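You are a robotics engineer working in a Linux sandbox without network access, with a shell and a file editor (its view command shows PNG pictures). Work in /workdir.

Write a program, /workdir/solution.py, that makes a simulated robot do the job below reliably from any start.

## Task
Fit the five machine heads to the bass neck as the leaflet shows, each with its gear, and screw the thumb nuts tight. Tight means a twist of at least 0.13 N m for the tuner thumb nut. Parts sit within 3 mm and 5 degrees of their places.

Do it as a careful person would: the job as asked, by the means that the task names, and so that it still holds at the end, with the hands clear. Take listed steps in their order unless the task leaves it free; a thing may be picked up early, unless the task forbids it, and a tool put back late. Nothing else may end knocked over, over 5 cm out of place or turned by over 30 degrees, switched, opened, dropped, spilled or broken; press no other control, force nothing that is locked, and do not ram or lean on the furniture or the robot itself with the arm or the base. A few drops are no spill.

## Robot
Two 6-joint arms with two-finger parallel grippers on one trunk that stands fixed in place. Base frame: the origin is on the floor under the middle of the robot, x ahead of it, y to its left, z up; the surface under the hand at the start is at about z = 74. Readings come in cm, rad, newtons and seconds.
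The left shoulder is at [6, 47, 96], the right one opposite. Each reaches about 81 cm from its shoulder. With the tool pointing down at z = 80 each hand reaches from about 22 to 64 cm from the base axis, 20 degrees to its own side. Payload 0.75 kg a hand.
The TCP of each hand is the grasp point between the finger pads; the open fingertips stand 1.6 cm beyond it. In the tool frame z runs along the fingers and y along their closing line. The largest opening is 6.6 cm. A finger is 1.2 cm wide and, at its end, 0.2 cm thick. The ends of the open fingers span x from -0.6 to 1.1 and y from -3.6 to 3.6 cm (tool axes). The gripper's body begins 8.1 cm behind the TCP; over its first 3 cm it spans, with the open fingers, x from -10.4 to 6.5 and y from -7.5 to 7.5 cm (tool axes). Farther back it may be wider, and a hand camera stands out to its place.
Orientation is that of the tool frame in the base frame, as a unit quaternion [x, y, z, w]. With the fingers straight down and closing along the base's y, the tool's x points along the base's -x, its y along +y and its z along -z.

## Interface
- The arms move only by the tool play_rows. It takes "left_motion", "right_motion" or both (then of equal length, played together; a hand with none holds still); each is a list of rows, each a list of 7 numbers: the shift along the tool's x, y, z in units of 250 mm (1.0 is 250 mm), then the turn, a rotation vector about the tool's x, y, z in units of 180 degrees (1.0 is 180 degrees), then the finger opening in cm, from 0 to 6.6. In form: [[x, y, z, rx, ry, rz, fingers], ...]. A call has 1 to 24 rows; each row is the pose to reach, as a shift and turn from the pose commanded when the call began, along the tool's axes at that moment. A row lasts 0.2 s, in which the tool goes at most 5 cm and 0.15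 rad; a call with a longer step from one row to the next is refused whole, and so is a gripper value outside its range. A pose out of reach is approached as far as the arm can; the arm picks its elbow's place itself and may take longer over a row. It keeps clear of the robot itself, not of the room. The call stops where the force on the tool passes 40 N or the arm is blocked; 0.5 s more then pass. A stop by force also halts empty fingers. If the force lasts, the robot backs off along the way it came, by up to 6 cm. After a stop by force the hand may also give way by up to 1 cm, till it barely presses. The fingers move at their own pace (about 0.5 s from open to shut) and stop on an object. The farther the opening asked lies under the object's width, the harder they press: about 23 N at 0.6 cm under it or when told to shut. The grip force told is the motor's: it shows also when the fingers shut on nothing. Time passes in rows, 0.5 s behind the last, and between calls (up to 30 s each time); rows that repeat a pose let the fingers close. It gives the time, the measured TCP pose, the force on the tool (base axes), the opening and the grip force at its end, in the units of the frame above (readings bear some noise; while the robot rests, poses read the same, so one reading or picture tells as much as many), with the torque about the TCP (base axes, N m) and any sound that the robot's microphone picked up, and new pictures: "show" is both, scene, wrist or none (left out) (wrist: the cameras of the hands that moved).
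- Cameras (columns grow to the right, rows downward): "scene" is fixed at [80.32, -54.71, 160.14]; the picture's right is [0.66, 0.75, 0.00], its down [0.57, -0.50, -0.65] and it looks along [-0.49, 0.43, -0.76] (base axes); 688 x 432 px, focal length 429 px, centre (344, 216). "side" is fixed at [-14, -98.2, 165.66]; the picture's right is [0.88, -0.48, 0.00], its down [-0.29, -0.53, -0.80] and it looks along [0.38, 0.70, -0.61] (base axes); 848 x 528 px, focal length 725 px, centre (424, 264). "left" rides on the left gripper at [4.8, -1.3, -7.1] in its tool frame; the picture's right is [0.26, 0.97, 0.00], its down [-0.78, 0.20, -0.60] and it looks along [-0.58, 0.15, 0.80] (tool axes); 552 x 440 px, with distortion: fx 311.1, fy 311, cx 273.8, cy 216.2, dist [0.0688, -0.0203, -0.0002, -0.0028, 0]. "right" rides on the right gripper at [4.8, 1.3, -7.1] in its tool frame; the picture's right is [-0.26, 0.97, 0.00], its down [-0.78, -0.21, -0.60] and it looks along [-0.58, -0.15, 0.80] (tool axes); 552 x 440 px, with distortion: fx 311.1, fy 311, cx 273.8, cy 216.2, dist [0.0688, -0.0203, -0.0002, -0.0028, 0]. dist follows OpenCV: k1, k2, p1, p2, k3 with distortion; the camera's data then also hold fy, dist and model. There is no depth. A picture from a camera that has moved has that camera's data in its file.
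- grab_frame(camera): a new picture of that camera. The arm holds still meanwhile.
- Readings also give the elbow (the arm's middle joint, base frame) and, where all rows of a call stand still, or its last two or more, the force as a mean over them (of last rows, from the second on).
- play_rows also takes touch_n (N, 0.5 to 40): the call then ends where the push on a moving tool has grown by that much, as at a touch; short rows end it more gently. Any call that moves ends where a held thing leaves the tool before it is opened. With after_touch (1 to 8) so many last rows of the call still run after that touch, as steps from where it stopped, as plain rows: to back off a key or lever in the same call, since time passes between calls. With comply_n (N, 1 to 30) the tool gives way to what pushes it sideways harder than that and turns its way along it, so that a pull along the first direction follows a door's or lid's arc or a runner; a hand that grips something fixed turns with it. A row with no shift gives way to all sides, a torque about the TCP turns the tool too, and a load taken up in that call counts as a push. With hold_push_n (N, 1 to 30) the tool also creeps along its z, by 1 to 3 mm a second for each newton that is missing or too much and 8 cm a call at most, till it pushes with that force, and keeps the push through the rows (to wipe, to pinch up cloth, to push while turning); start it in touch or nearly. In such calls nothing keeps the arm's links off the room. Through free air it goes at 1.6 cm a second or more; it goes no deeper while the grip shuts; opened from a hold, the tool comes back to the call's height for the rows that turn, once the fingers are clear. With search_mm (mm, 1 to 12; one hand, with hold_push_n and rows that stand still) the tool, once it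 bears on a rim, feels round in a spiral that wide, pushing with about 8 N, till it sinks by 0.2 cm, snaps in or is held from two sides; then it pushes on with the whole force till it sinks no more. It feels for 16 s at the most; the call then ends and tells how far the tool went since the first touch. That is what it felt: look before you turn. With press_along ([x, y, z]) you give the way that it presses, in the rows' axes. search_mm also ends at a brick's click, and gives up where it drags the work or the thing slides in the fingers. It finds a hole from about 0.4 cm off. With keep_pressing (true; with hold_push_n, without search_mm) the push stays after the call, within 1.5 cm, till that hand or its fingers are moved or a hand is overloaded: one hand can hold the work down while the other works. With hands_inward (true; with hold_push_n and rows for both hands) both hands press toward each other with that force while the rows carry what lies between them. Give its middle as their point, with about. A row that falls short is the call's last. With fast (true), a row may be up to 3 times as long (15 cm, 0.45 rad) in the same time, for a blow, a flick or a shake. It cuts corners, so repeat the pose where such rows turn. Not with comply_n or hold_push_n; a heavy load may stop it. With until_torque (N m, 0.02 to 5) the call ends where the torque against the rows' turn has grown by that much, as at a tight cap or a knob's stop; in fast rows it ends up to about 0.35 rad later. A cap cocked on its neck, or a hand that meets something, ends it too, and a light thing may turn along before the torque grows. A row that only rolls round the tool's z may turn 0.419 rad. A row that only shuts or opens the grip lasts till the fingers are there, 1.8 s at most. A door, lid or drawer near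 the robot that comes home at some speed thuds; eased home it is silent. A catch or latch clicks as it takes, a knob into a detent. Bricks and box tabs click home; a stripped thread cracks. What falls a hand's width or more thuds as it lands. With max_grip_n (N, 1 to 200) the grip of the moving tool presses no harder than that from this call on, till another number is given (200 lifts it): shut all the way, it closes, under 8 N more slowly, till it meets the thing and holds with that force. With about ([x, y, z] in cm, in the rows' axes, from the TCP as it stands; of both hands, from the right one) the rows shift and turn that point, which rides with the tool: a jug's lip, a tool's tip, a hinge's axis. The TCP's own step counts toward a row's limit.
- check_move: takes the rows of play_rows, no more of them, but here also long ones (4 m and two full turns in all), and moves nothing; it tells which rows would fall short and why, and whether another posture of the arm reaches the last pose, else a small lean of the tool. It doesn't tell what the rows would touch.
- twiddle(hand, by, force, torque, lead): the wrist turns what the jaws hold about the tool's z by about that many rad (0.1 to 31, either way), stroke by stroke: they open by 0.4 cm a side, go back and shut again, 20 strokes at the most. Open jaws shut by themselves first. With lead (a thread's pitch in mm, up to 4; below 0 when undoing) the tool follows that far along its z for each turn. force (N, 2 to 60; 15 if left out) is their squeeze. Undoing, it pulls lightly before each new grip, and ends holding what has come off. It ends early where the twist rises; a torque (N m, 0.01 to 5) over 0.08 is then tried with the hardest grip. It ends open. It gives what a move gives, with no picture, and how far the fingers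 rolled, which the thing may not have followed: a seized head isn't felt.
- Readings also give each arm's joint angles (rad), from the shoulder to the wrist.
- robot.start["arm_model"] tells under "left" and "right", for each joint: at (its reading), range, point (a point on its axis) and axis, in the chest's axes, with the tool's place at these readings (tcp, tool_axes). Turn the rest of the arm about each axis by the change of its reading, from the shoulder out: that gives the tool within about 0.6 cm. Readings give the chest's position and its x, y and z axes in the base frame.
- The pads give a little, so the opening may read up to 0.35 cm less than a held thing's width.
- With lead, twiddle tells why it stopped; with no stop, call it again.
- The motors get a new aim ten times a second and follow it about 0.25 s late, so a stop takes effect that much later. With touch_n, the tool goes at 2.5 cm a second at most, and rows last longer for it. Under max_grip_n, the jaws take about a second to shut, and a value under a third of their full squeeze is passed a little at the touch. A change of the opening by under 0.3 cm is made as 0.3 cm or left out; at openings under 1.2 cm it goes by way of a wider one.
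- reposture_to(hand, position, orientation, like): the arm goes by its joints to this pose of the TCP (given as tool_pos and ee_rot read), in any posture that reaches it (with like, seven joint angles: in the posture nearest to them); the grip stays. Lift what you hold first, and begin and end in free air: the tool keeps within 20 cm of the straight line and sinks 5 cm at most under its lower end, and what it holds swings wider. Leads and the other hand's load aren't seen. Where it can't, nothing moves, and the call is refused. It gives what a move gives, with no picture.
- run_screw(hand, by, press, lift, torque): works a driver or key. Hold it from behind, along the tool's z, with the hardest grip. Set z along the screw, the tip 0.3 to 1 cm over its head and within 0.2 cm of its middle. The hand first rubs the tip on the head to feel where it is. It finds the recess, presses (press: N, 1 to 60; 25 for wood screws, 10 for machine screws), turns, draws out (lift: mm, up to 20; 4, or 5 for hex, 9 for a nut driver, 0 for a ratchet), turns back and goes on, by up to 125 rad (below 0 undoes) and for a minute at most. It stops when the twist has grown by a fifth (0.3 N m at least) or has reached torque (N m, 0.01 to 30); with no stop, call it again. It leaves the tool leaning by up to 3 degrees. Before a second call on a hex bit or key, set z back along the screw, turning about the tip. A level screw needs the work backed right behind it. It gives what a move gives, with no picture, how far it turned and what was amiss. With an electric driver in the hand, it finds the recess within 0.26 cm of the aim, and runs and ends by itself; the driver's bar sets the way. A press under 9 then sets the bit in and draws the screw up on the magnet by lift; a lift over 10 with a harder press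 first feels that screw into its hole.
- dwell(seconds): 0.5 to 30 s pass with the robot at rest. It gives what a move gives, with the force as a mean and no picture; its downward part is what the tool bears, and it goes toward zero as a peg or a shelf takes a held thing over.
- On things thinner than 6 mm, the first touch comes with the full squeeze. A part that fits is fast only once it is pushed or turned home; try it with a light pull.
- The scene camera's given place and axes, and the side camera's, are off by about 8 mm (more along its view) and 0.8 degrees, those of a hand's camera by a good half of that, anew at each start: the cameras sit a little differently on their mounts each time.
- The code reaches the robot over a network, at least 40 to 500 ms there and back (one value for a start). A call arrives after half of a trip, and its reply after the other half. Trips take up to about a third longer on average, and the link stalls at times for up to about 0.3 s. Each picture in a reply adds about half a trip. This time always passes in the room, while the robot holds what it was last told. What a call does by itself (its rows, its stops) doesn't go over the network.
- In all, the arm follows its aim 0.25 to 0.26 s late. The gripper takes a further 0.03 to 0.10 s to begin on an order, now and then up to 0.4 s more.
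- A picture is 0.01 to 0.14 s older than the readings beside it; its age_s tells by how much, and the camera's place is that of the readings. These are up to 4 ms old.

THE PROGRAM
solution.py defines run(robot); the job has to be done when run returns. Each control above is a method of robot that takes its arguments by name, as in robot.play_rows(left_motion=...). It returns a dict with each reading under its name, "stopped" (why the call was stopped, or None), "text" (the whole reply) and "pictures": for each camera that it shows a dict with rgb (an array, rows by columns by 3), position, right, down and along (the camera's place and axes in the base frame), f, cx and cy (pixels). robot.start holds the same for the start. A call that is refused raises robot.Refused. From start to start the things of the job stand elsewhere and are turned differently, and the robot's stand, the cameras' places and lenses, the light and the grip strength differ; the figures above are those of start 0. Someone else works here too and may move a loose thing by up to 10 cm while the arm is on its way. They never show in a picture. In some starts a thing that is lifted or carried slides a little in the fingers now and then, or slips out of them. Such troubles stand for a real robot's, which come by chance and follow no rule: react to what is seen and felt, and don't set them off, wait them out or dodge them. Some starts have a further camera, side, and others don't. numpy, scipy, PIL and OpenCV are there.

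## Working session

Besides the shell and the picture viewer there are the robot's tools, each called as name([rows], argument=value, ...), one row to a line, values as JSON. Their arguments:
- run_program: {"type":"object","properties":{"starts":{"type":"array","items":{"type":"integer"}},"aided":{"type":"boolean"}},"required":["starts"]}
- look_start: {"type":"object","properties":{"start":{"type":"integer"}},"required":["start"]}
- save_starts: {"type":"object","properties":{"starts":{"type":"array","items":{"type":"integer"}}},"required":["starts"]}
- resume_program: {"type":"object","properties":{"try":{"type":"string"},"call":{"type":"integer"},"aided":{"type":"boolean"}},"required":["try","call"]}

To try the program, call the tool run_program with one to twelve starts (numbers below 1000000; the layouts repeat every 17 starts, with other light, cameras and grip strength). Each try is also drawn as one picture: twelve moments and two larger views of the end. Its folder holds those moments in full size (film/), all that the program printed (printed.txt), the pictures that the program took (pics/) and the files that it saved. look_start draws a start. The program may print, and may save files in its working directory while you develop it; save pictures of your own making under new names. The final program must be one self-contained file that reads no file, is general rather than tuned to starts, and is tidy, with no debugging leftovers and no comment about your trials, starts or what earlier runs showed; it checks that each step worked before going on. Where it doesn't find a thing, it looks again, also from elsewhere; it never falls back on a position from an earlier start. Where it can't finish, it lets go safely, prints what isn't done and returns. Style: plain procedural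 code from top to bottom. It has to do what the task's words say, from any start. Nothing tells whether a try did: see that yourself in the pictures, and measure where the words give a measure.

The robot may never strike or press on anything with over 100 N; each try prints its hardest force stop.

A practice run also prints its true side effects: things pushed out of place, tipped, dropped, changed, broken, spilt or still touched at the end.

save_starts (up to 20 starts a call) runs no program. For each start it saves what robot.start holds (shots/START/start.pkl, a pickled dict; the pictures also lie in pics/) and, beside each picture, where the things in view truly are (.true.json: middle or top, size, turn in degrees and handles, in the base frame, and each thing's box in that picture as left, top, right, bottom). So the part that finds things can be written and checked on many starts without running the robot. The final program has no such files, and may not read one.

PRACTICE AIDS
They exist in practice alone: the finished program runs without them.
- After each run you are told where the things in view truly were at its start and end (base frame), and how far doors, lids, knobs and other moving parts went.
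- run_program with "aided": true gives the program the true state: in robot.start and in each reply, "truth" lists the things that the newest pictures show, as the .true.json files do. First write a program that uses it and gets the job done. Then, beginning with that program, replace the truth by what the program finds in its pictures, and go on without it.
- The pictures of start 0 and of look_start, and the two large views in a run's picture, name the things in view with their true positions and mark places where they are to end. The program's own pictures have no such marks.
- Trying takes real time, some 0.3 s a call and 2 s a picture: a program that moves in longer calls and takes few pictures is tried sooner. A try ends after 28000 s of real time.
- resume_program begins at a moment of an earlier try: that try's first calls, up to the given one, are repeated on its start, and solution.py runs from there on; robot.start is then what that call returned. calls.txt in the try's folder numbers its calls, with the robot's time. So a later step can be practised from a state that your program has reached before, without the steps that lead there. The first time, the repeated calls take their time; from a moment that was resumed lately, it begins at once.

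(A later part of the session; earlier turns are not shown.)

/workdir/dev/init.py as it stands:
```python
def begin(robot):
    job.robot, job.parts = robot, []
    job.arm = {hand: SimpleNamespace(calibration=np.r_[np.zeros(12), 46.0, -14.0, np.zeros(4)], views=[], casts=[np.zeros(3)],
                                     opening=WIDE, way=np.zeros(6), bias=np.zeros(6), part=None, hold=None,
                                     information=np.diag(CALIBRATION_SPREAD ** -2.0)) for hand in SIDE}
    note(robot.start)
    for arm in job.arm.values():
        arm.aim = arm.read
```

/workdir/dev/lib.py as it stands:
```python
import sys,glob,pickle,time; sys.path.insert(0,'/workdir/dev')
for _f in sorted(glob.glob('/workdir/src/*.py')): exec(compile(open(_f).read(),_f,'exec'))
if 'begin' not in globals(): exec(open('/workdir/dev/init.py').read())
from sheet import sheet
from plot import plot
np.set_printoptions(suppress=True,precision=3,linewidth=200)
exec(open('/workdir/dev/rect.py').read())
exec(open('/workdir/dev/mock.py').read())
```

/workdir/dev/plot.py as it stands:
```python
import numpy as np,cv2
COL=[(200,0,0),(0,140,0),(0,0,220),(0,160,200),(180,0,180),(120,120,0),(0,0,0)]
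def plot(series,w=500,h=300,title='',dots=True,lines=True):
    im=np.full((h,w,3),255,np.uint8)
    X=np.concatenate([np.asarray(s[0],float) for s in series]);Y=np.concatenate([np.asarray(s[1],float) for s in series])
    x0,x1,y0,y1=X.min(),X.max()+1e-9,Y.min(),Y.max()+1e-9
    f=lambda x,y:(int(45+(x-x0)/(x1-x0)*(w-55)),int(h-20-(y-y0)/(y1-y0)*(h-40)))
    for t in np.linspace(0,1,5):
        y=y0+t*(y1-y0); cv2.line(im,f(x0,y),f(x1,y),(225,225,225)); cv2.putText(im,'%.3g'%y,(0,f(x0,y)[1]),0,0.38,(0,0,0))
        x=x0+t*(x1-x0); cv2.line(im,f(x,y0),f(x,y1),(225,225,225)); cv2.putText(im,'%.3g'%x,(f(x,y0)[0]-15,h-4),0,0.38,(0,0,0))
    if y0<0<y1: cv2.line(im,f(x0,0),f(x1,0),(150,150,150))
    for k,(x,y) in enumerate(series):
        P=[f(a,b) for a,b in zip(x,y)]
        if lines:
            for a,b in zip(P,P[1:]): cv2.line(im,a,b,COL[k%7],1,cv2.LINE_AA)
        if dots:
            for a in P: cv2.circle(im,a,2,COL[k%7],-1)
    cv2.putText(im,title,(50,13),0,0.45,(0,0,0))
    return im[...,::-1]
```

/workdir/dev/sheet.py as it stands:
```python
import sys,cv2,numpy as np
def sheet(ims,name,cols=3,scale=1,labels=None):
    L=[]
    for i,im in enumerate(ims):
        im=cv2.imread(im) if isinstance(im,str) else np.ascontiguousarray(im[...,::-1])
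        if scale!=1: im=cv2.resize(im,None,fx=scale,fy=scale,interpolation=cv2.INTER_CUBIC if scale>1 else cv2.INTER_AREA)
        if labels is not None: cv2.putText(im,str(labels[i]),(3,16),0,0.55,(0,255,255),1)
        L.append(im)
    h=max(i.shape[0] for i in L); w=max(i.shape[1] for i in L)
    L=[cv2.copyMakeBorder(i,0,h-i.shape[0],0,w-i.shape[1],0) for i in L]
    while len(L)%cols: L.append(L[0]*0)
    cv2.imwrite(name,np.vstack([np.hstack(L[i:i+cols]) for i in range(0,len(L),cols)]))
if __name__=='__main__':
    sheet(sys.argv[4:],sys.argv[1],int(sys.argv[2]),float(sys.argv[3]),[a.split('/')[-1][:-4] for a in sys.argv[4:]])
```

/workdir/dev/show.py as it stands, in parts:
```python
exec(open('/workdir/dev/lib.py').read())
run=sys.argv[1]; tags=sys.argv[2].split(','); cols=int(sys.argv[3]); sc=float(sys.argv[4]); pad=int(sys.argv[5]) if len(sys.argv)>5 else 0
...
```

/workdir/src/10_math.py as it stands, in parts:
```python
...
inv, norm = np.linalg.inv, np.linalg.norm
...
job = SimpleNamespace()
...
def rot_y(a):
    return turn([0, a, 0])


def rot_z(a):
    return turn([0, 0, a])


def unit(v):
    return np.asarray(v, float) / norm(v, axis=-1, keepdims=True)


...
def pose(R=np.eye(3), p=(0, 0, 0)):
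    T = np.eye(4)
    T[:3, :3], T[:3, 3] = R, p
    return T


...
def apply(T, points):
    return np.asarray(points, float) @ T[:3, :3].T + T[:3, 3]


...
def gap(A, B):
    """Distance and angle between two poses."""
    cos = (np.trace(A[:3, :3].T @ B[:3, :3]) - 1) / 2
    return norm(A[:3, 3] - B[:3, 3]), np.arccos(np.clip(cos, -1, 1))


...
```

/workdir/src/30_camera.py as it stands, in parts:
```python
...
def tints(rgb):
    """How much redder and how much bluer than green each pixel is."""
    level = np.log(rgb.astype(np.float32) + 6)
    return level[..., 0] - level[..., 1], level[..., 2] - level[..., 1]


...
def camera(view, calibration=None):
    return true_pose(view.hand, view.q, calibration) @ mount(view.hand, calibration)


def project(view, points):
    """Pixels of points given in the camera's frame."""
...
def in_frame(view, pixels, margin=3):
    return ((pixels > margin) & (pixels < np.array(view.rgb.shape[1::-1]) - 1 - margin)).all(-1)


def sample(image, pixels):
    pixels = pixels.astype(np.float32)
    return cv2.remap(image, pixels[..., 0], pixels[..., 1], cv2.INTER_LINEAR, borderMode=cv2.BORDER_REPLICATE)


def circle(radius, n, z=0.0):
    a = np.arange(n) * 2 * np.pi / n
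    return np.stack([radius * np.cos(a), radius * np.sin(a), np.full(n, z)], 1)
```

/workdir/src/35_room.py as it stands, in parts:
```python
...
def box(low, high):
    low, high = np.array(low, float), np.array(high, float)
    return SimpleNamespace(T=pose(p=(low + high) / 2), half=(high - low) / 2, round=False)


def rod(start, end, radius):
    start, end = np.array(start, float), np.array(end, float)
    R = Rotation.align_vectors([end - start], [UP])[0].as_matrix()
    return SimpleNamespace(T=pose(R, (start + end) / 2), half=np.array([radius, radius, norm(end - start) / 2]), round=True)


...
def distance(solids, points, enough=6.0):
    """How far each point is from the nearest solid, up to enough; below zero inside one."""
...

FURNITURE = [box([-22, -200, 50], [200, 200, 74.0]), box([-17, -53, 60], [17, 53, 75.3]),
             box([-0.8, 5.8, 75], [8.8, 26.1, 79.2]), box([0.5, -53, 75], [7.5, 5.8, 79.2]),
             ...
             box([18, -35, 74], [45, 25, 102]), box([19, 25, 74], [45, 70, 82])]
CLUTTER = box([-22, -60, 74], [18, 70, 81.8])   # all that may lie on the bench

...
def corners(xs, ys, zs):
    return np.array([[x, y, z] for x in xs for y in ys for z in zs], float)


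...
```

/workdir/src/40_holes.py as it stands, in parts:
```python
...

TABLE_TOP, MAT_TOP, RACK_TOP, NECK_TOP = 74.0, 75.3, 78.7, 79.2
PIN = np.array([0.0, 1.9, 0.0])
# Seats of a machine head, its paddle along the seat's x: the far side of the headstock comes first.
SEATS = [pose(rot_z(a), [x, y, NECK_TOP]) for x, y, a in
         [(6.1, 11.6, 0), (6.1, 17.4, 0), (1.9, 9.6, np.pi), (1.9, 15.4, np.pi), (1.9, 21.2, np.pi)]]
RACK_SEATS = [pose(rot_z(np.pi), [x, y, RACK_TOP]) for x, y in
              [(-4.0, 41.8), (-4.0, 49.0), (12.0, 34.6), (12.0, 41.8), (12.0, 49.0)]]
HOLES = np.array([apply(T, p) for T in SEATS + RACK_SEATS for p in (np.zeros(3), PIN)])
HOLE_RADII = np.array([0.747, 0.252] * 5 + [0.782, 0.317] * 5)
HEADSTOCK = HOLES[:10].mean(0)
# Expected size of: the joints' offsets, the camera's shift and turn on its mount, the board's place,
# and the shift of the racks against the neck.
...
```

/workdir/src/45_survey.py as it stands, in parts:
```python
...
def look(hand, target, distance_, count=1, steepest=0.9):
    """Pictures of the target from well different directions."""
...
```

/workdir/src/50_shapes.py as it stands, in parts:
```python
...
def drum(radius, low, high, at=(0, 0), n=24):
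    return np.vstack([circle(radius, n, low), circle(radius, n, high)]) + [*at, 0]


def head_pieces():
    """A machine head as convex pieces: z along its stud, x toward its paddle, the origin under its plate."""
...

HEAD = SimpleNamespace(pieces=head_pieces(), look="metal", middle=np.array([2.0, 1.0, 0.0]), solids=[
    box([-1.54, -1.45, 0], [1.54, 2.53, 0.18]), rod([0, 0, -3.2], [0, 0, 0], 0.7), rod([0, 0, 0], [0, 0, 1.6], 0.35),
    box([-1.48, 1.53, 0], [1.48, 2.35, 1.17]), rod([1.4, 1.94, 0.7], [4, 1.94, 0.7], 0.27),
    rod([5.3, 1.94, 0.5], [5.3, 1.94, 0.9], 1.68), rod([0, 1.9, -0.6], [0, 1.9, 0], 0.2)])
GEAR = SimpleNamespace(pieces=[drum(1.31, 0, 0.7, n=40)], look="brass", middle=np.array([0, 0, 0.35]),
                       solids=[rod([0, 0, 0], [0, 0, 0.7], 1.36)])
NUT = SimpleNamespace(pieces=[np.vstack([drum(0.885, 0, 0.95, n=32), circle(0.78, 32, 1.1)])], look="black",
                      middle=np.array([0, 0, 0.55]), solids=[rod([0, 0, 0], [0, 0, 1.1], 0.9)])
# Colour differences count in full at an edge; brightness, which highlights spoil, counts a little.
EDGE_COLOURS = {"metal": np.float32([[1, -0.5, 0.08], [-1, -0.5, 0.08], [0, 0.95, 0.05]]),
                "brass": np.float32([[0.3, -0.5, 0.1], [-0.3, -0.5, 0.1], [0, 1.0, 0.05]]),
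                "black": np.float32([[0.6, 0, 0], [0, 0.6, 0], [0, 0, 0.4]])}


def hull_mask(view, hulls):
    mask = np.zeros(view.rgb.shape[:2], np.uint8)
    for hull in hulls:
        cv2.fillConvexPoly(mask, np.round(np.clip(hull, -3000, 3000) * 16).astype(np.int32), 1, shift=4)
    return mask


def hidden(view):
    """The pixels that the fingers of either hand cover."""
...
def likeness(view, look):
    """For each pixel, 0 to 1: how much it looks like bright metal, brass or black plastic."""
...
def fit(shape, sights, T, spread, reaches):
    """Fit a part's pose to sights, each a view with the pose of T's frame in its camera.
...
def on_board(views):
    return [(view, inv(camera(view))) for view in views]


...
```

run_program(starts=[0,3,10,12])

```text
start 0: the program ran to its end; ended at 143 s after 72 calls; force stops 0; side effects: none; picture: runs/023_start0/film.png
truly, at the start (base frame, cm): machine head middle [43.2, 39.9, 75.2], turned 135.0 degrees; tuner gear middle [36.9, -21.0, 76.4], turned -90.0 degrees; machine head middle [50.1, 26.8, 76.5], turned 110.0 degrees; tuner gear middle [36.9, -26.6, 76.4], turned -90.0 degrees; machine head middle [34.9, 2.4, 76.5], turned -120.0 degrees; tuner gear middle [36.9, -32.2, 76.4], turned -90.0 degrees; machine head middle [34.3, 33.2, 75.6], turned -36.0 degrees; tuner gear middle [36.9, -37.8, 76.4], turned -90.0 degrees; machine head middle [37.0, 16.7, 76.5], turned 176.0 degrees; tuner gear middle [36.9, -43.4, 76.4], turned -90.0 degrees; tuner thumb nut middle [36.4, -9.4, 75.8], turned -165.0 degrees; tuner thumb nut middle [53.8, -21.8, 75.8], turned 47.0 degrees; tuner thumb nut middle [29.3, -8.7, 75.8], turned 109.0 degrees; tuner thumb nut middle [43.0, -35.1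, 75.8], turned -118.0 degrees; tuner thumb nut middle [43.1, -48.1, 75.8], turned -50.0 degrees; neck work board middle [43.1, -17.5, 76.3], turned -90.0 degrees
truly, at the end (base frame, cm): machine head middle [43.2, 39.9, 75.2], turned 135.0 degrees; tuner gear middle [36.9, -21.0, 76.4], turned -90.0 degrees; machine head middle [50.1, 26.8, 76.5], turned 110.0 degrees; tuner gear middle [36.9, -26.6, 76.4], turned -90.0 degrees; machine head middle [34.9, 2.4, 76.5], turned -120.0 degrees; tuner gear middle [36.9, -32.2, 76.4], turned -90.0 degrees; machine head middle [34.3, 33.2, 75.6], turned -36.0 degrees; tuner gear middle [36.9, -37.8, 76.4], turned -90.0 degrees; machine head middle [37.0, 16.7, 76.5], turned 176.0 degrees; tuner gear middle [36.9, -43.4, 76.4], turned -90.0 degrees; tuner thumb nut middle [36.4, -9.4, 75.8], turned -165.0 degrees; tuner thumb nut middle [53.8, -21.8, 75.8], turned 47.0 degrees; tuner thumb nut middle [29.3, -8.7, 75.8], turned 109.0 degrees; tuner thumb nut middle [43.0, -35.1, 75.8], turned -118.0 degrees; tuner thumb nut middle [43.1, -48.1, 75.8], turned -50.0 degrees; flannel middle [71.5, 23.4, 76.0], its own corners [[71.0, 33.6, 74.1], [64.9, 22.6, 74.2], [72.0, 10.9, 75.4], [78.5, 33.0, 74.1]], 30% lying open
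left [  0.007   0.      0.002  -0.018   0.006  -0.043  -0.469  -0.129  -0.268  -0.004  -0.003   0.001  42.865 -17.472  -0.02    0.01   -0.02   -0.032] 0.13414640125052782
right [ -0.007   0.005  -0.009   0.011  -0.014  -0.051  -0.404   0.034  -0.312  -0.002   0.003  -0.     43.707 -17.639  -0.037   0.012  -0.     -0.027] 0.16955277381401385
checkpoint cal call 46 clock 97.9
checkpoint over call 72 clock 142.5

start 3: the program ran to its end; ended at 120 s after 69 calls; force stops 0; side effects: none; picture: runs/023_start3/film.png
truly, at the start (base frame, cm): machine head middle [60.0, 33.4, 75.1], turned -103.0 degrees; tuner gear middle [41.9, -26.0, 76.4], turned -90.0 degrees; machine head middle [57.4, 18.2, 77.9], turned -90.0 degrees; tuner gear middle [41.9, -31.6, 76.4], turned -90.0 degrees; machine head middle [57.4, 11.0, 77.9], turned -90.0 degrees; tuner gear middle [41.9, -37.2, 76.4], turned -90.0 degrees; machine head middle [39.3, 35.9, 75.2], turned 49.0 degrees; tuner gear middle [41.9, -42.8, 76.4], turned -90.0 degrees; machine head middle [35.9, -10.2, 76.5], turned -151.0 degrees; tuner gear middle [41.9, -48.4, 76.4], turned -90.0 degrees; tuner thumb nut middle [59.7, -29.1, 75.8], turned -138.0 degrees; tuner thumb nut middle [47.6, -28.2, 75.8], turned 107.0 degrees; tuner thumb nut middle [42.2, -17.8, 75.8], turned -64.0 degrees; tuner thumb nut middle [35.7, -45.7, 75.8], turned 98.0 degrees; tuner thumb nut middle [29.5, -39.0, 74.5], turned 41.0 degrees; neck work board middle [48.1, -22.5, 76.3], turned -90.0 degrees
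truly, at the end (base frame, cm): machine head middle [60.0, 33.4, 75.1], turned -103.0 degrees; tuner gear middle [41.9, -26.0, 76.4], turned -90.0 degrees; machine head middle [57.4, 18.2, 77.9], turned -90.0 degrees; tuner gear middle [41.9, -31.6, 76.4], turned -90.0 degrees; machine head middle [57.4, 11.0, 77.9], turned -90.0 degrees; tuner gear middle [41.9, -37.2, 76.4], turned -90.0 degrees; machine head middle [39.3, 35.9, 75.2], turned 49.0 degrees; tuner gear middle [41.9, -42.8, 76.4], turned -90.0 degrees; machine head middle [35.9, -10.2, 76.5], turned -151.0 degrees; tuner gear middle [41.9, -48.4, 76.4], turned -90.0 degrees; tuner thumb nut middle [59.7, -29.1, 75.8], turned -138.0 degrees; tuner thumb nut middle [47.6, -28.2, 75.8], turned 107.0 degrees; tuner thumb nut middle [42.2, -17.8, 75.8], turned -64.0 degrees; tuner thumb nut middle [35.7, -45.7, 75.8], turned 98.0 degrees; tuner thumb nut middle [29.5, -39.0, 74.5], turned 41.0 degrees; flannel middle [76.5, 18.3, 76.0], its own corners [[76.0, 28.6, 74.1], [69.9, 17.6, 74.2], [77.0, 5.9, 75.4], [83.5, 28.0, 74.1]], 30% lying open
left [ -0.014  -0.007  -0.001   0.039   0.001  -0.008  -0.125  -0.016   0.086   0.001   0.002   0.002  48.227 -22.543   0.296  -0.01   -0.04    0.015] 0.21530299320062377
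right [ -0.005   0.      0.002   0.015   0.006  -0.085  -0.315   0.077  -0.204  -0.001   0.006  -0.001  47.915 -22.45   -0.081   0.004  -0.017  -0.002] 0.1540877025946273
checkpoint cal call 43 clock 77.0
checkpoint over call 69 clock 120.2

start 10: the program ran to its end; ended at 152 s after 72 calls; force stops 0; side effects: none; picture: runs/023_start10/film.png
truly, at the start (base frame, cm): machine head middle [57.6, 49.7, 75.2], turned 123.0 degrees; tuner gear middle [41.9, -11.0, 76.4], turned -90.0 degrees; machine head middle [34.9, 31.3, 76.5], turned -54.0 degrees; tuner gear middle [41.9, -16.6, 76.4], turned -90.0 degrees; machine head middle [56.2, 23.7, 77.6], turned 95.0 degrees; tuner gear middle [41.9, -22.2, 76.4], turned -90.0 degrees; machine head middle [45.7, 49.6, 75.2], turned 148.0 degrees; tuner gear middle [41.9, -27.8, 76.4], turned -90.0 degrees; machine head middle [32.5, 10.7, 75.8], turned -126.0 degrees; tuner gear middle [41.9, -33.4, 76.4], turned -90.0 degrees; tuner thumb nut middle [29.6, -4.5, 74.5], turned 60.0 degrees; tuner thumb nut middle [29.9, 2.6, 74.8], turned -94.0 degrees; tuner thumb nut middle [31.9, -20.9, 75.8], turned 47.0 degrees; tuner thumb nut middle [59.0, -6.9, 75.8], turned -168.0 degrees; tuner thumb nut middle [32.1, -40.3, 75.8], turned -61.0 degrees; bass neck middle [51.8, -20.9, 77.9], turned -90.0 degrees
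truly, at the end (base frame, cm): machine head middle [57.6, 49.7, 75.2], turned 123.0 degrees; tuner gear middle [41.9, -11.0, 76.4], turned -90.0 degrees; machine head middle [34.9, 31.3, 76.5], turned -54.0 degrees; tuner gear middle [41.9, -16.6, 76.4], turned -90.0 degrees; machine head middle [56.2, 23.7, 77.6], turned 95.0 degrees; tuner gear middle [41.9, -22.2, 76.4], turned -90.0 degrees; machine head middle [45.7, 49.6, 75.2], turned 148.0 degrees; tuner gear middle [41.9, -27.8, 76.4], turned -90.0 degrees; machine head middle [32.5, 10.7, 75.8], turned -126.0 degrees; tuner gear middle [41.9, -33.4, 76.4], turned -90.0 degrees; tuner thumb nut middle [29.6, -4.5, 74.5], turned 60.0 degrees; tuner thumb nut middle [29.9, 2.6, 74.8], turned -94.0 degrees; tuner thumb nut middle [31.9, -20.9, 75.8], turned 47.0 degrees; tuner thumb nut middle [59.0, -6.9, 75.8], turned -168.0 degrees; tuner thumb nut middle [32.1, -40.3, 75.8], turned -61.0 degrees; flannel middle [76.5, 33.3, 76.0], its own corners [[76.0, 43.6, 74.1], [69.9, 32.6, 74.2], [77.0, 20.9, 75.4], [83.5, 43.0, 74.1]], 30% lying open
left [ 0.014 -0.     0.004 -0.046 -0.01  -0.007 -0.381  0.286 -0.082  0.008  0.003  0.003 48.153 -7.314 -0.025  0.004  0.003 -0.068] 0.1743397228531379
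right [-0.011  0.     0.003  0.021 -0.003  0.02   0.249 -0.3   -0.239 -0.003 -0.002 -0.    48.252 -7.566 -0.027 -0.018 -0.037  0.018] 0.11273965346267169
checkpoint cal call 47 clock 106.6
checkpoint over call 72 clock 152.0

start 12: the program ran to its end; ended at 124 s after 71 calls; force stops 0; side effects: none; picture: runs/023_start12/film.png
truly, at the start (base frame, cm): machine head middle [69.2, 42.3, 75.2], turned 17.0 degrees; tuner gear middle [51.9, -21.0, 76.4], turned -90.0 degrees; machine head middle [48.4, 9.7, 76.5], turned 156.0 degrees; tuner gear middle [51.9, -26.6, 76.4], turned -90.0 degrees; machine head middle [39.7, 15.3, 75.8], turned 133.0 degrees; tuner gear middle [51.9, -32.2, 76.4], turned -90.0 degrees; machine head middle [52.9, 37.4, 75.2], turned 47.0 degrees; tuner gear middle [51.9, -37.8, 76.4], turned -90.0 degrees; machine head middle [43.4, 25.4, 75.7], turned 58.0 degrees; tuner gear middle [51.9, -43.4, 76.4], turned -90.0 degrees; tuner thumb nut middle [41.8, -30.8, 75.8], turned -133.0 degrees; tuner thumb nut middle [68.3, -12.0, 75.8], turned 106.0 degrees; tuner thumb nut middle [55.8, -23.3, 75.8], turned -131.0 degrees; tuner thumb nut middle [42.6, -35.2, 75.8], turned -13.0 degrees; tuner thumb nut middle [44.7, -48.7, 75.8], turned -107.0 degrees; neck work board middle [58.1, -17.5, 76.3], turned -90.0 degrees
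truly, at the end (base frame, cm): machine head middle [69.2, 42.3, 75.2], turned 17.0 degrees; tuner gear middle [51.9, -21.0, 76.4], turned -90.0 degrees; machine head middle [48.4, 9.7, 76.5], turned 156.0 degrees; tuner gear middle [51.9, -26.6, 76.4], turned -90.0 degrees; machine head middle [39.7, 15.3, 75.8], turned 133.0 degrees; tuner gear middle [51.9, -32.2, 76.4], turned -90.0 degrees; machine head middle [52.9, 37.4, 75.2], turned 47.0 degrees; tuner gear middle [51.9, -37.8, 76.4], turned -90.0 degrees; machine head middle [43.4, 25.4, 75.7], turned 58.0 degrees; tuner gear middle [51.9, -43.4, 76.4], turned -90.0 degrees; tuner thumb nut middle [41.8, -30.8, 75.8], turned -133.0 degrees; tuner thumb nut middle [68.3, -12.0, 75.8], turned 106.0 degrees; tuner thumb nut middle [55.8, -23.3, 75.8], turned -131.0 degrees; tuner thumb nut middle [42.6, -35.2, 75.8], turned -13.0 degrees; tuner thumb nut middle [44.7, -48.7, 75.8], turned -107.0 degrees; flannel middle [86.5, 23.4, 76.0], its own corners [[86.0, 33.6, 74.1], [79.9, 22.6, 74.2], [87.0, 11.0, 75.4], [93.5, 33.0, 74.1]], 30% lying open
left [  0.009  -0.      0.002  -0.027   0.004   0.037  -0.274   0.409   0.072   0.006  -0.002  -0.003  57.915 -17.424  -0.012   0.007  -0.016  -0.028] 0.13309249453666994
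right [  0.005  -0.001  -0.003  -0.019   0.016  -0.028  -0.673   0.23    0.495  -0.001  -0.003  -0.003  57.932 -17.603   0.151   0.021   0.01   -0.003] 0.12661604371982585
checkpoint cal call 46 clock 80.1
checkpoint over call 71 clock 123.7
```

```bash
cd /workdir && rm -f v/a.png && cat > /tmp/a.py <<'E'
exec(open('/workdir/dev/lib.py').read())
out=[]
for st in (0,10):
    d=pickle.load(open('runs/023_start%d/log.pkl'%st,'rb')); job.arm=d['arm']
    res=14; xs=np.arange(-24,22,1/res); ys=np.arange(-40,68,1/res)
    P=np.stack(np.broadcast_arrays(xs[:,None],ys[None],75.8),-1)
    best=np.full(P.shape[:2],-1.); im=np.zeros(P.shape[:2]+(3,),np.uint8)
    for e in d['log']:
        v=e['view']; C=camera(v); L=apply(inv(C),P); px=project(v,L)
        ok=in_frame(v,px)&(sample(hidden(v).astype(np.float32),px)<0.01)
        w=unit(C[:3,3]-P)[...,2]*ok-(~ok)
        take=w>best; im[take]=sample(v.rgb,px)[take]; best=np.maximum(best,w)
    for y in range(-40,68,10): cv2.putText(im,str(y),(int((y+40)*res),12),0,0.45,(255,255,0)); cv2.line(im,(int((y+40)*res),0),(int((y+40)*res),20),(255,255,0))
    for x in range(-20,22,10): cv2.putText(im,str(x),(0,int((x+24)*res)),0,0.45,(255,255,0)); cv2.line(im,(0,int((x+24)*res)),(20,int((x+24)*res)),(255,255,0))
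    out.append(im)
sheet(out,'v/a.png',1)
E
python3 /tmp/a.py
```

```text
(no output)
```

View /workdir/v/a.png

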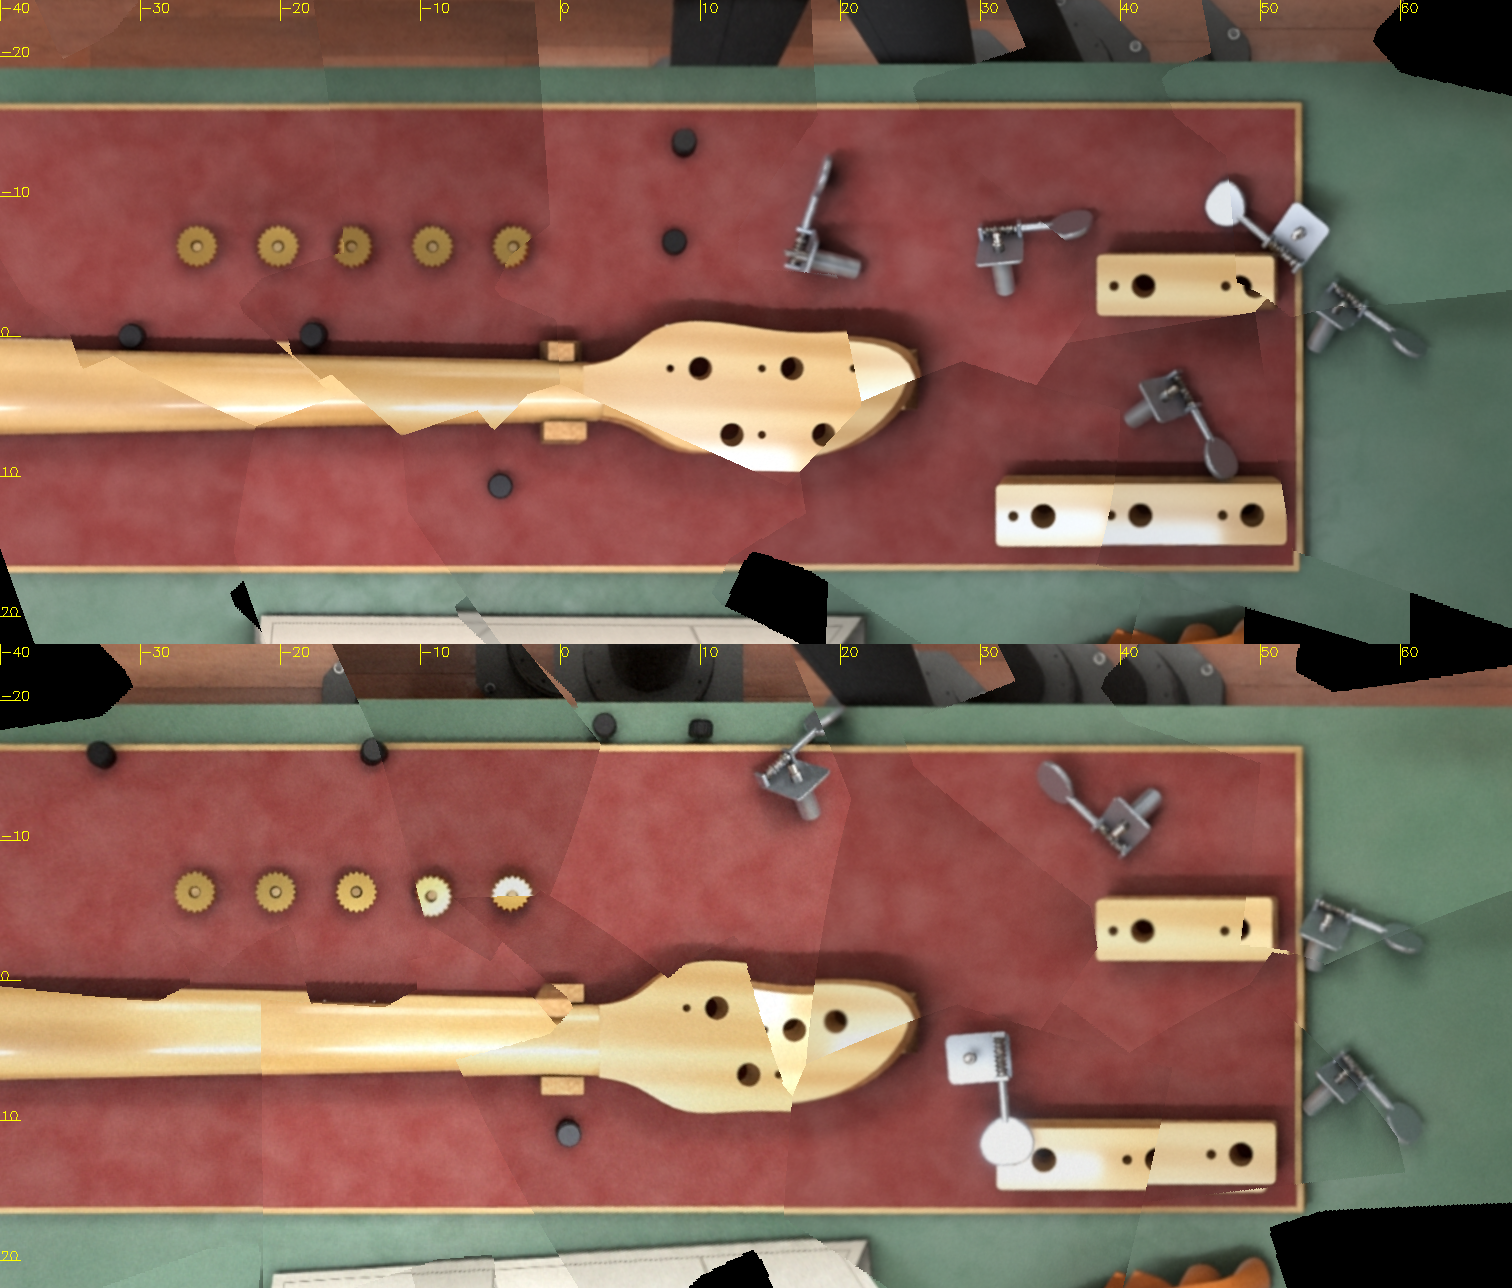

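```bash
cd /workdir && rm -f v/a.png && cat > /tmp/a.py <<'E'
exec(open('/workdir/dev/lib.py').read())
V=[]
for st in (0,3,10,12):
    d=pickle.load(open('runs/023_start%d/log.pkl'%st,'rb')); job.arm=d['arm']
    for v in [e['view'] for e in d['log']]+job.arm['left'].views+job.arm['right'].views:
        rgb=cv2.GaussianBlur(v.rgb*v.gains,(0,0),0.6); r,b=tints(rgb)
        mat=(r>0.42)&(b>-0.25)
        V.append((SimpleNamespace(K=v.K,dist=v.dist,rgb=v.rgb),inv(camera(v)),(~mat).astype(np.float32),1-hidden(v).astype(np.float32)))
def carve(P):
    s=np.zeros(P.shape[:2]); n=np.zeros(P.shape[:2])
    for v,M,m,free in V:
        L=apply(M,P); px=project(v,L); ok=in_frame(v,px)*sample(free,px)*(L[...,2]>3)
        s+=ok*sample(m,px); n+=ok
    return s/np.maximum(n,1)
res=24; ims=[];lab=[]
for y in (-30,-17,-6,0.2,3,6,10,20,25,45):
    xs=np.arange(-9,15,1/res); zs=np.arange(82,74.5,-1/res)
    P=np.stack(np.broadcast_arrays(xs[None],y,zs[:,None]),-1); c=carve(P)
    im=cv2.cvtColor((255*c**4).astype(np.uint8),cv2.COLOR_GRAY2RGB)
    for x in range(-8,15,2): cv2.line(im,(int((x+9)*res),0),(int((x+9)*res),len(zs)),(0,120,0)); cv2.putText(im,str(x),(int((x+9)*res),len(zs)-3),0,0.4,(255,0,0))
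    for z in range(75,82): cv2.line(im,(0,int((82-z)*res)),(len(xs),int((82-z)*res)),(0,120,0)); cv2.putText(im,str(z),(0,int((82-z)*res)),0,0.4,(255,0,0))
    ims.append(im); lab.append('      y=%g'%y)
sheet(ims,'/tmp/p1.png',2,labels=lab)
res=18; xs=np.arange(-9,16,1/res); ys=np.arange(-9,55,1/res)
P=np.stack(np.broadcast_arrays(xs[:,None],ys[None],78.3),-1); c=carve(P); im=cv2.cvtColor((255*c**3).astype(np.uint8),cv2.COLOR_GRAY2RGB)
for x in range(-8,16,2): cv2.line(im,(0,int((x+9)*res)),(len(ys),int((x+9)*res)),(0,120,0)); cv2.putText(im,str(x),(0,int((x+9)*res)),0,0.4,(0,0,255))
for y in range(-8,55,2): cv2.line(im,(int((y+9)*res),0),(int((y+9)*res),len(xs)),(0,120,0)); cv2.putText(im,str(y),(int((y+9)*res),12),0,0.4,(0,0,255))
a=cv2.imread('/tmp/p1.png'); cv2.imwrite('v/a.png',np.vstack([a,im[:,:a.shape[1]]]))
E
python3 /tmp/a.py
```

```text
(no output)
```

View /workdir/v/a.png

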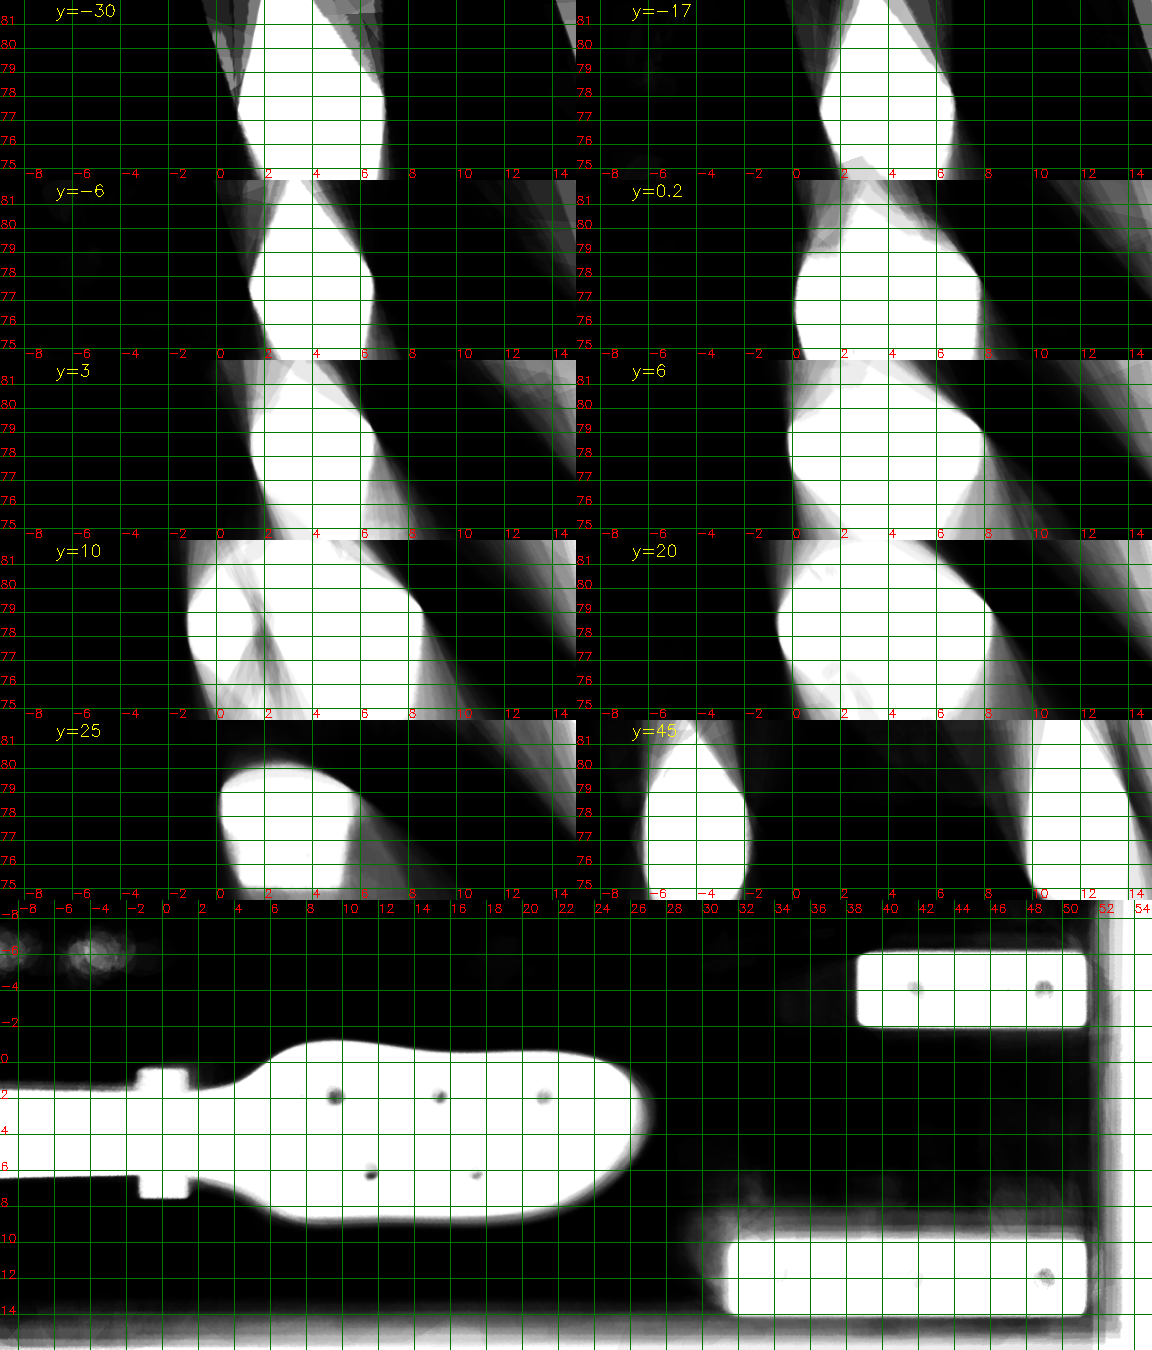

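```bash
cd /workdir && python3 - <<'E'
s=open('src/35_room.py').read()
a=s.index('FURNITURE = '); b=s.index('CLUTTER =')
s=s[:a]+'''TABLE_TOP, MAT_TOP, RACK_TOP, NECK_TOP = 74.0, 75.3, 78.7, 79.2
PEGS = [np.array([-6.2, -3.5 - 5.6 * k, 76.1]) for k in range(5)]
BENCH = [box([-22, -200, 50], [200, 200, TABLE_TOP]), box([-17, -53, 60], [17, 53, MAT_TOP])]
NECK = [rod([3.95, y, NECK_TOP + 0.1 - r], [3.95, y + length, NECK_TOP + 0.1 - r], r)
        for y, length, r in [(-12, 16, 2.7), (-24, 12, 2.9), (-36, 12, 3.2), (-53, 17, 3.7)]] + [
    box([0.3, -1.4, 75], [7.6, 1.4, 78.8]), box([0, 4, 77.5], [7.6, 6, NECK_TOP]), box([-1.2, 6, 77.5], [8.7, 14, NECK_TOP]),
    box([-0.7, 14, 77.5], [8.7, 22, NECK_TOP]), rod([3.6, 22.3, 75], [3.6, 22.3, NECK_TOP], 4.3)]
RACKS = [box([-6.1, 38.6, 75], [-1.9, 51.3, RACK_TOP]), box([9.9, 31.4, 75], [14.1, 51.3, RACK_TOP])]
LEAFLET, CLOTH = box([18, -25, 74], [45, 25, 100]), box([19, 25, 74], [45, 70, 80])
FURNITURE = BENCH + NECK + RACKS + [LEAFLET, CLOTH]
'''+s[b:]
open('src/35_room.py','w').write(s)
s=open('src/40_holes.py').read()
s=s.replace('TABLE_TOP, MAT_TOP, RACK_TOP, NECK_TOP = 74.0, 75.3, 78.7, 79.2\n','')
open('src/40_holes.py','w').write(s)
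E
cat > src/55_find.py <<'E'
# ---------------------------------------------------------------- finding the parts

def evidence(views, look, points, blur):
    """How much the pictures agree that each point has this look."""
    flat = points.reshape(len(points), -1, 3)
    total, count = np.zeros(flat.shape[:2], np.float32), np.zeros(flat.shape[:2], np.float32)
    for view in views:
        local = apply(inv(camera(view)), flat)
        pixels = project(view, local)
        seen = (in_frame(view, pixels) & (local[..., 2] > 4)) * (1 - sample(hidden(view).astype(np.float32), pixels))
        like = cv2.GaussianBlur(likeness(view, look), (0, 0), blur * view.K[0, 0] / max(np.median(local[..., 2]), 10))
        total += seen * np.log(sample(like, pixels) + 0.08)
        count += seen
    return (np.exp(total / np.maximum(count, 0.01)) - 0.08).reshape(points.shape[:-1]) * (count > 0.5).reshape(points.shape[:-1])


def candidates(views, shape, low, high):
    """Places in a stretch of the bench where such a part may lie, the likeliest first."""
    cell = 0.3
    xs, ys, zs = np.arange(low[0], high[0], cell), np.arange(low[1], high[1], cell), np.arange(74.5, 80.6, 0.7)
    points = np.stack(np.meshgrid(xs, ys, zs, indexing="ij"), -1)
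    height = distance(FURNITURE, points)
    field = evidence(views, shape.look, points, 0.15) * (height > 0.25) * (height < shape.size / 2)
    top = ndimage.gaussian_filter(field.max(2), shape.size / 4 / cell)
    peaks = np.argwhere((top == ndimage.maximum_filter(top, int(shape.size / cell))) & (top > 0.12))
    levels = ndimage.gaussian_filter(field, [shape.size / 4 / cell] * 2 + [0.5]).argmax(2)
    return [(top[i, j], points[i, j, levels[i, j]]) for i, j in sorted(peaks, key=lambda p: -top[tuple(p)])]


def cover(views, shape, T):
    """How much of the part's silhouette has its look, and by how many square cm that outweighs the rest."""
    sums = np.zeros(3)
    for view, M in views:
        hulls = [cv2.convexHull(project(view, apply(M @ T, piece)).astype(np.float32))[:, 0] for piece in shape.pieces]
        like = likeness(view, shape.look)[hull_mask(view, hulls) > hidden(view)]
        sums += like.sum(), len(like), (2 * like - 1).sum() * (apply(M @ T, shape.middle)[2] / view.K[0, 0]) ** 2
    return sums[0] / max(sums[1], 1), sums[2] / len(views)


def guesses(views, shape, near, count):
    """Rough poses that put the part's core where the pictures show its look."""
    cell, half = 0.25, 32
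    steps = np.arange(-half, half + 1) * cell
    field = evidence(views, shape.look, near + np.stack(np.meshgrid(steps, steps, steps, indexing="ij"), -1), 0.2).ravel()
    strides = np.array([len(steps) ** 2, len(steps), 1])
    reach = np.arange(-3, 4) * (2 if shape is HEAD else 1)
    shifts = corners(reach, reach, reach * 1.5).astype(int)
    cores = np.round((shape.core - shape.middle) @ np.swapaxes(shape.turns, 1, 2) / cell).astype(int)
    starts, moves = ((cores + half) @ strides).astype(np.int32), (shifts @ strides).astype(np.int32)
    lows = (shape.turns[:, 2] @ (np.vstack(shape.pieces)[::3] - shape.middle).T).min(1)
    scores = np.stack([field[starts + m].mean(1) for m in moves], 1)
    scores[near[2] + shifts[:, 2] * cell + lows[:, None] < TABLE_TOP - 0.5] = 0
    found = []
    for k in np.argsort(-scores.max(1))[:count]:
        R = shape.turns[k]
        found.append(pose(R, near + shifts[scores[k].argmax()] * cell - R @ shape.middle))
    return found


def locate(views, shape, near, likely=()):
    """The pose of the part that lies near a place, and how well it fits (0 to 1)."""
    views = [v for v in views if in_frame(v, project(v, apply(inv(camera(v)), near)), 20)]
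    sights, tried, best = on_board(views), [], (None, 0.0, -np.inf)
    if not views:
        return best[:2]
    rough = sorted(guesses(views, shape, near, 120), key=lambda T: -cover(sights, shape, T)[1])
    for T in [T for T in likely if norm(apply(T, shape.middle) - near) < shape.size] + rough:
        if len(tried) < 8 and all(gap(T, other)[1] > 0.5 for other in tried):
            tried.append(T)
            T, share, _ = fit(shape, sights, T, shape.doubt, [10, 8, 6, 4, 3, 2])
            like, area = cover(sights, shape, T)
            if area * (0.5 + share) > best[2]:
                best = T, min(share, like), area * (0.5 + share)
    return best[:2]


E
python3 - <<'E'
s=open('/workdir/src/50_shapes.py').read()
a=s.index('HEAD = Simple'); b=s.index('# Colour differences')
s=s[:a]+'''HEAD = SimpleNamespace(
    name="machine head", look="metal", size=7.0, middle=np.array([2.2, 1.1, 0.0]), pieces=head_pieces(),
    solids=[box([-1.54, -1.45, 0], [1.54, 2.53, 0.18]), rod([0, 0, -3.15], [0, 0, 0], 0.7), rod([0, 0, 0], [0, 0, 1.6], 0.34),
            box([-1.48, 1.53, 0], [1.48, 2.35, 1.17]), rod([1.4, 1.94, 0.7], [4, 1.94, 0.7], 0.27),
            rod([5.3, 1.94, 0.5], [5.3, 1.94, 0.9], 1.68), rod([0, 1.9, -0.55], [0, 1.9, 0], 0.2)],
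    core=np.vstack([corners((-1.1, 0, 1.1), (-1, 0.5, 2), [0.1]), corners((-0.3, 0.3), [0], (-1, -1.8, -2.7)), [[0, 0, 1.1]],
                    corners((-1, 0, 1, 2.2, 3.2), [1.94], [0.7]), circle(1.15, 8) + [5.35, 1.94, 0.69], [[5.35, 1.94, 0.69]]]),
    turns=Rotation.random(4000, random_state=0).as_matrix(), doubt=[1, 1, 1, 0.3, 0.3, 0.3])
AXIS_TURNS = np.array([np.eye(3)] + [rot_z(a) @ rot_y(tilt) for tilt in (0.5, 1.0, np.pi / 2) for a in np.arange(12) * np.pi / 6])
GEAR = SimpleNamespace(
    name="gear", look="brass", size=2.7, middle=np.array([0, 0, 0.35]), pieces=[drum(1.31, 0, 0.7, n=40)],
    solids=[rod([0, 0, 0], [0, 0, 0.7], 1.36)], core=drum(1.1, 0.1, 0.6, n=8), turns=AXIS_TURNS, doubt=[1, 1, 1, 0.2, 0.2, 1e-3])
NUT = SimpleNamespace(
    name="thumb nut", look="black", size=2.0, middle=np.array([0, 0, 0.55]),
    pieces=[np.vstack([drum(0.885, 0, 0.95, n=32), circle(0.78, 32, 1.1)])],
    solids=[rod([0, 0, 0], [0, 0, 1.1], 0.9)], core=drum(0.75, 0.12, 0.95, n=8), turns=AXIS_TURNS, doubt=[1, 1, 1, 0.2, 0.2, 1e-3])
'''+s[b:]
open('/workdir/src/50_shapes.py','w').write(s)
E
cat >> dev/lib.py <<'E'
import json
def truth(st):
    """things in the board frame, from the saved start of the same layout"""
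    T={}
    for f in glob.glob('/workdir/shots/%d/pics/*.true.json'%(st%17)):
        for t in json.load(open(f))['things']: T[(t['name'],tuple(t['centre']))]=t
    B=[(43.1,-17.5),(43.1,-12.5),(48.1,-17.5),(48.1,-22.5),(48.1,-7.5),(38.1,-12.5),(48.1,-17.5),(53.1,-12.5),(48.1,-17.5),(48.1,-12.5),(48.1,-7.5),(48.1,-17.5),(58.1,-17.5),(43.1,-2.5),(48.1,-12.5),(48.1,-17.5),(43.1,-7.5)][st%17]
    out={'machine head':[],'tuner gear':[],'tuner thumb nut':[]}
    for (n,c),t in T.items():
        if n in out: out[n].append((np.array(c)-[*B,0],t['tilt'],t['yaw']))
    return dict(metal=out['machine head'],brass=out['tuner gear'],black=out['tuner thumb nut']),B
E
cat > /tmp/a.py <<'E'
exec(open('/workdir/dev/lib.py').read())
for st in (0,3,10,12):
    d=pickle.load(open('runs/023_start%d/log.pkl'%st,'rb')); job.arm=d['arm']; V=[e['view'] for e in d['log']]
    tr,B=truth(st)
    for sh in (HEAD,NUT,GEAR):
        t=time.time(); c=candidates(V,sh,(-21,-40),(18,68)); print(st,sh.name,len(c),'%.1fs'%(time.time()-t),[(round(float(s),2),round(float(min(norm(p[:2]-x[0][:2]) for x in tr[sh.look])),1)) for s,p in c[:10]])
        if sh is HEAD:
            for s,p in c[:6]:
                t=time.time(); T,q=locate(V,sh,p,RACK_SEATS)
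                m=apply(T,[2.67,1.08,-0.8]); x=min(tr[sh.look],key=lambda x:norm(x[0]-m))
                print('    q %.2f miss %s tilt %.0f/%.0f %.1fs'%(q,(m-x[0]).round(2),np.degrees(np.arccos(T[2,2])),x[1],time.time()-t))
E
python3 /tmp/a.py
```

```text
0 machine head 16 0.7s [(0.48, 2.1), (0.41, 2.2), (0.39, 2.2), (0.37, 2.3), (0.36, 15.8), (0.33, 2.8), (0.25, 12.6), (0.25, 10.9), (0.25, 15.6), (0.19, 17.7)]
    q 0.78 miss [ 0.07 -0.06  0.05] tilt 26/26 0.8s
    q 0.64 miss [ 0.05 -0.04  0.07] tilt 57/58 1.1s
    q 0.65 miss [ 0.06 -0.01 -0.01] tilt 58/58 0.9s
    q 0.58 miss [ 0.07 -0.    0.01] tilt 57/58 1.0s
    q 0.20 miss [-17.33   5.31   2.1 ] tilt 44/58 0.3s
    q 0.17 miss [-3.85 -3.02  2.86] tilt 129/58 0.8s
0 thumb nut 33 0.7s [(0.93, 32.1), (0.93, 36.9), (0.93, 30.4), (0.93, 41.8), (0.93, 22.6), (0.92, 26.6), (0.9, 40.1), (0.79, 0.2), (0.79, 23.6), (0.79, 10.1)]
0 gear 52 0.6s [(0.9, 0.1), (0.89, 0.1), (0.89, 0.1), (0.89, 0.1), (0.85, 0.1), (0.78, 28.2), (0.76, 25.0), (0.76, 15.1), (0.73, 9.2), (0.73, 19.6)]
3 machine head 14 0.6s [(0.8, 30.5), (0.7, 15.5), (0.7, 22.5), (0.49, 2.2), (0.46, 2.3), (0.42, 2.1), (0.41, 1.9), (0.36, 2.5), (0.17, 43.9), (0.16, 30.7)]
    q 0.24 miss [ -7.35 -30.05   2.72] tilt 112/58 0.5s
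    q 0.21 miss [-9.99 -8.17  4.25] tilt 90/58 0.5s
    q 0.38 miss [-14.18 -18.44   1.84] tilt 158/58 0.3s
    q 0.73 miss [-0.05  0.05 -0.08] tilt 57/58 0.8s
    q 0.74 miss [-0.11 -0.    0.27] tilt 46/45 0.5s
    q 0.70 miss [-0.03  0.02  0.15] tilt 2/0 0.5s
3 thumb nut 30 0.7s [(0.96, 32.0), (0.96, 36.8), (0.94, 2.4), (0.93, 3.5), (0.93, 10.3), (0.93, 11.8), (0.92, 7.7), (0.91, 6.9), (0.91, 46.6), (0.88, 0.1)]
3 gear 49 0.6s [(0.88, 14.2), (0.87, 0.2), (0.87, 0.2), (0.8, 0.1), (0.8, 0.4), (0.79, 12.2), (0.75, 0.2), (0.73, 22.6), (0.72, 12.1), (0.72, 18.0)]
10 machine head 15 0.6s [(0.58, 1.9), (0.49, 2.6), (0.49, 9.5), (0.45, 8.1), (0.43, 2.2), (0.42, 10.8), (0.34, 2.6), (0.33, 2.5), (0.29, 5.7), (0.28, 18.9)]
    q 0.85 miss [ 0.01 -0.03  0.11] tilt 4/3 0.6s
    q 0.74 miss [-0.02 -0.02  0.13] tilt 57/58 0.7s
    q 0.27 miss [-6.78  7.5   3.16] tilt 92/58 0.5s
    q 0.21 miss [-6.49 -3.38  5.18] tilt 133/58 0.3s
    q 0.68 miss [0.01 0.02 0.23] tilt 56/57 0.8s
    q 0.18 miss [-7.06  6.74  1.84] tilt 119/57 0.5s
10 thumb nut 34 0.7s [(0.91, 17.3), (0.9, 35.5), (0.89, 32.8), (0.88, 28.3), (0.87, 25.7), (0.84, 25.9), (0.84, 31.3), (0.8, 52.6), (0.75, 0.1), (0.74, 0.1)]
10 gear 50 0.6s [(0.74, 12.4), (0.72, 7.8), (0.7, 19.2), (0.68, 16.4), (0.67, 0.1), (0.67, 17.6), (0.61, 0.5), (0.61, 8.4), (0.6, 8.2), (0.6, 12.5)]
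12 machine head 12 0.6s [(0.75, 6.3), (0.69, 3.1), (0.53, 2.4), (0.51, 13.8), (0.46, 2.0), (0.46, 42.3), (0.46, 11.0), (0.43, 2.4), (0.35, 29.8), (0.23, 25.8)]
    q 0.27 miss [-4.53 -0.42 -0.49] tilt 10/35 0.7s
    q 0.61 miss [-0.01 -0.04  0.08] tilt 78/78 0.7s
    q 0.69 miss [ 0.02 -0.09  0.09] tilt 57/58 0.8s
    q 0.37 miss [  1.93 -11.79   2.97] tilt 134/58 0.5s
    q 0.70 miss [-0.07 -0.07 -0.02] tilt 59/58 0.6s
    q 0.32 miss [ -9.64 -40.77   6.19] tilt 129/58 0.7s
12 thumb nut 29 0.8s [(0.91, 47.0), (0.91, 6.8), (0.9, 5.0), (0.7, 0.1), (0.69, 0.2), (0.68, 0.1), (0.66, 50.0), (0.64, 0.2), (0.59, 54.4), (0.58, 61.4)]
12 gear 40 0.6s [(0.98, 51.9), (0.87, 48.2), (0.87, 45.6), (0.84, 17.9), (0.84, 0.1), (0.83, 30.0), (0.81, 0.2), (0.75, 21.1), (0.73, 0.3), (0.73, 23.1)]
```

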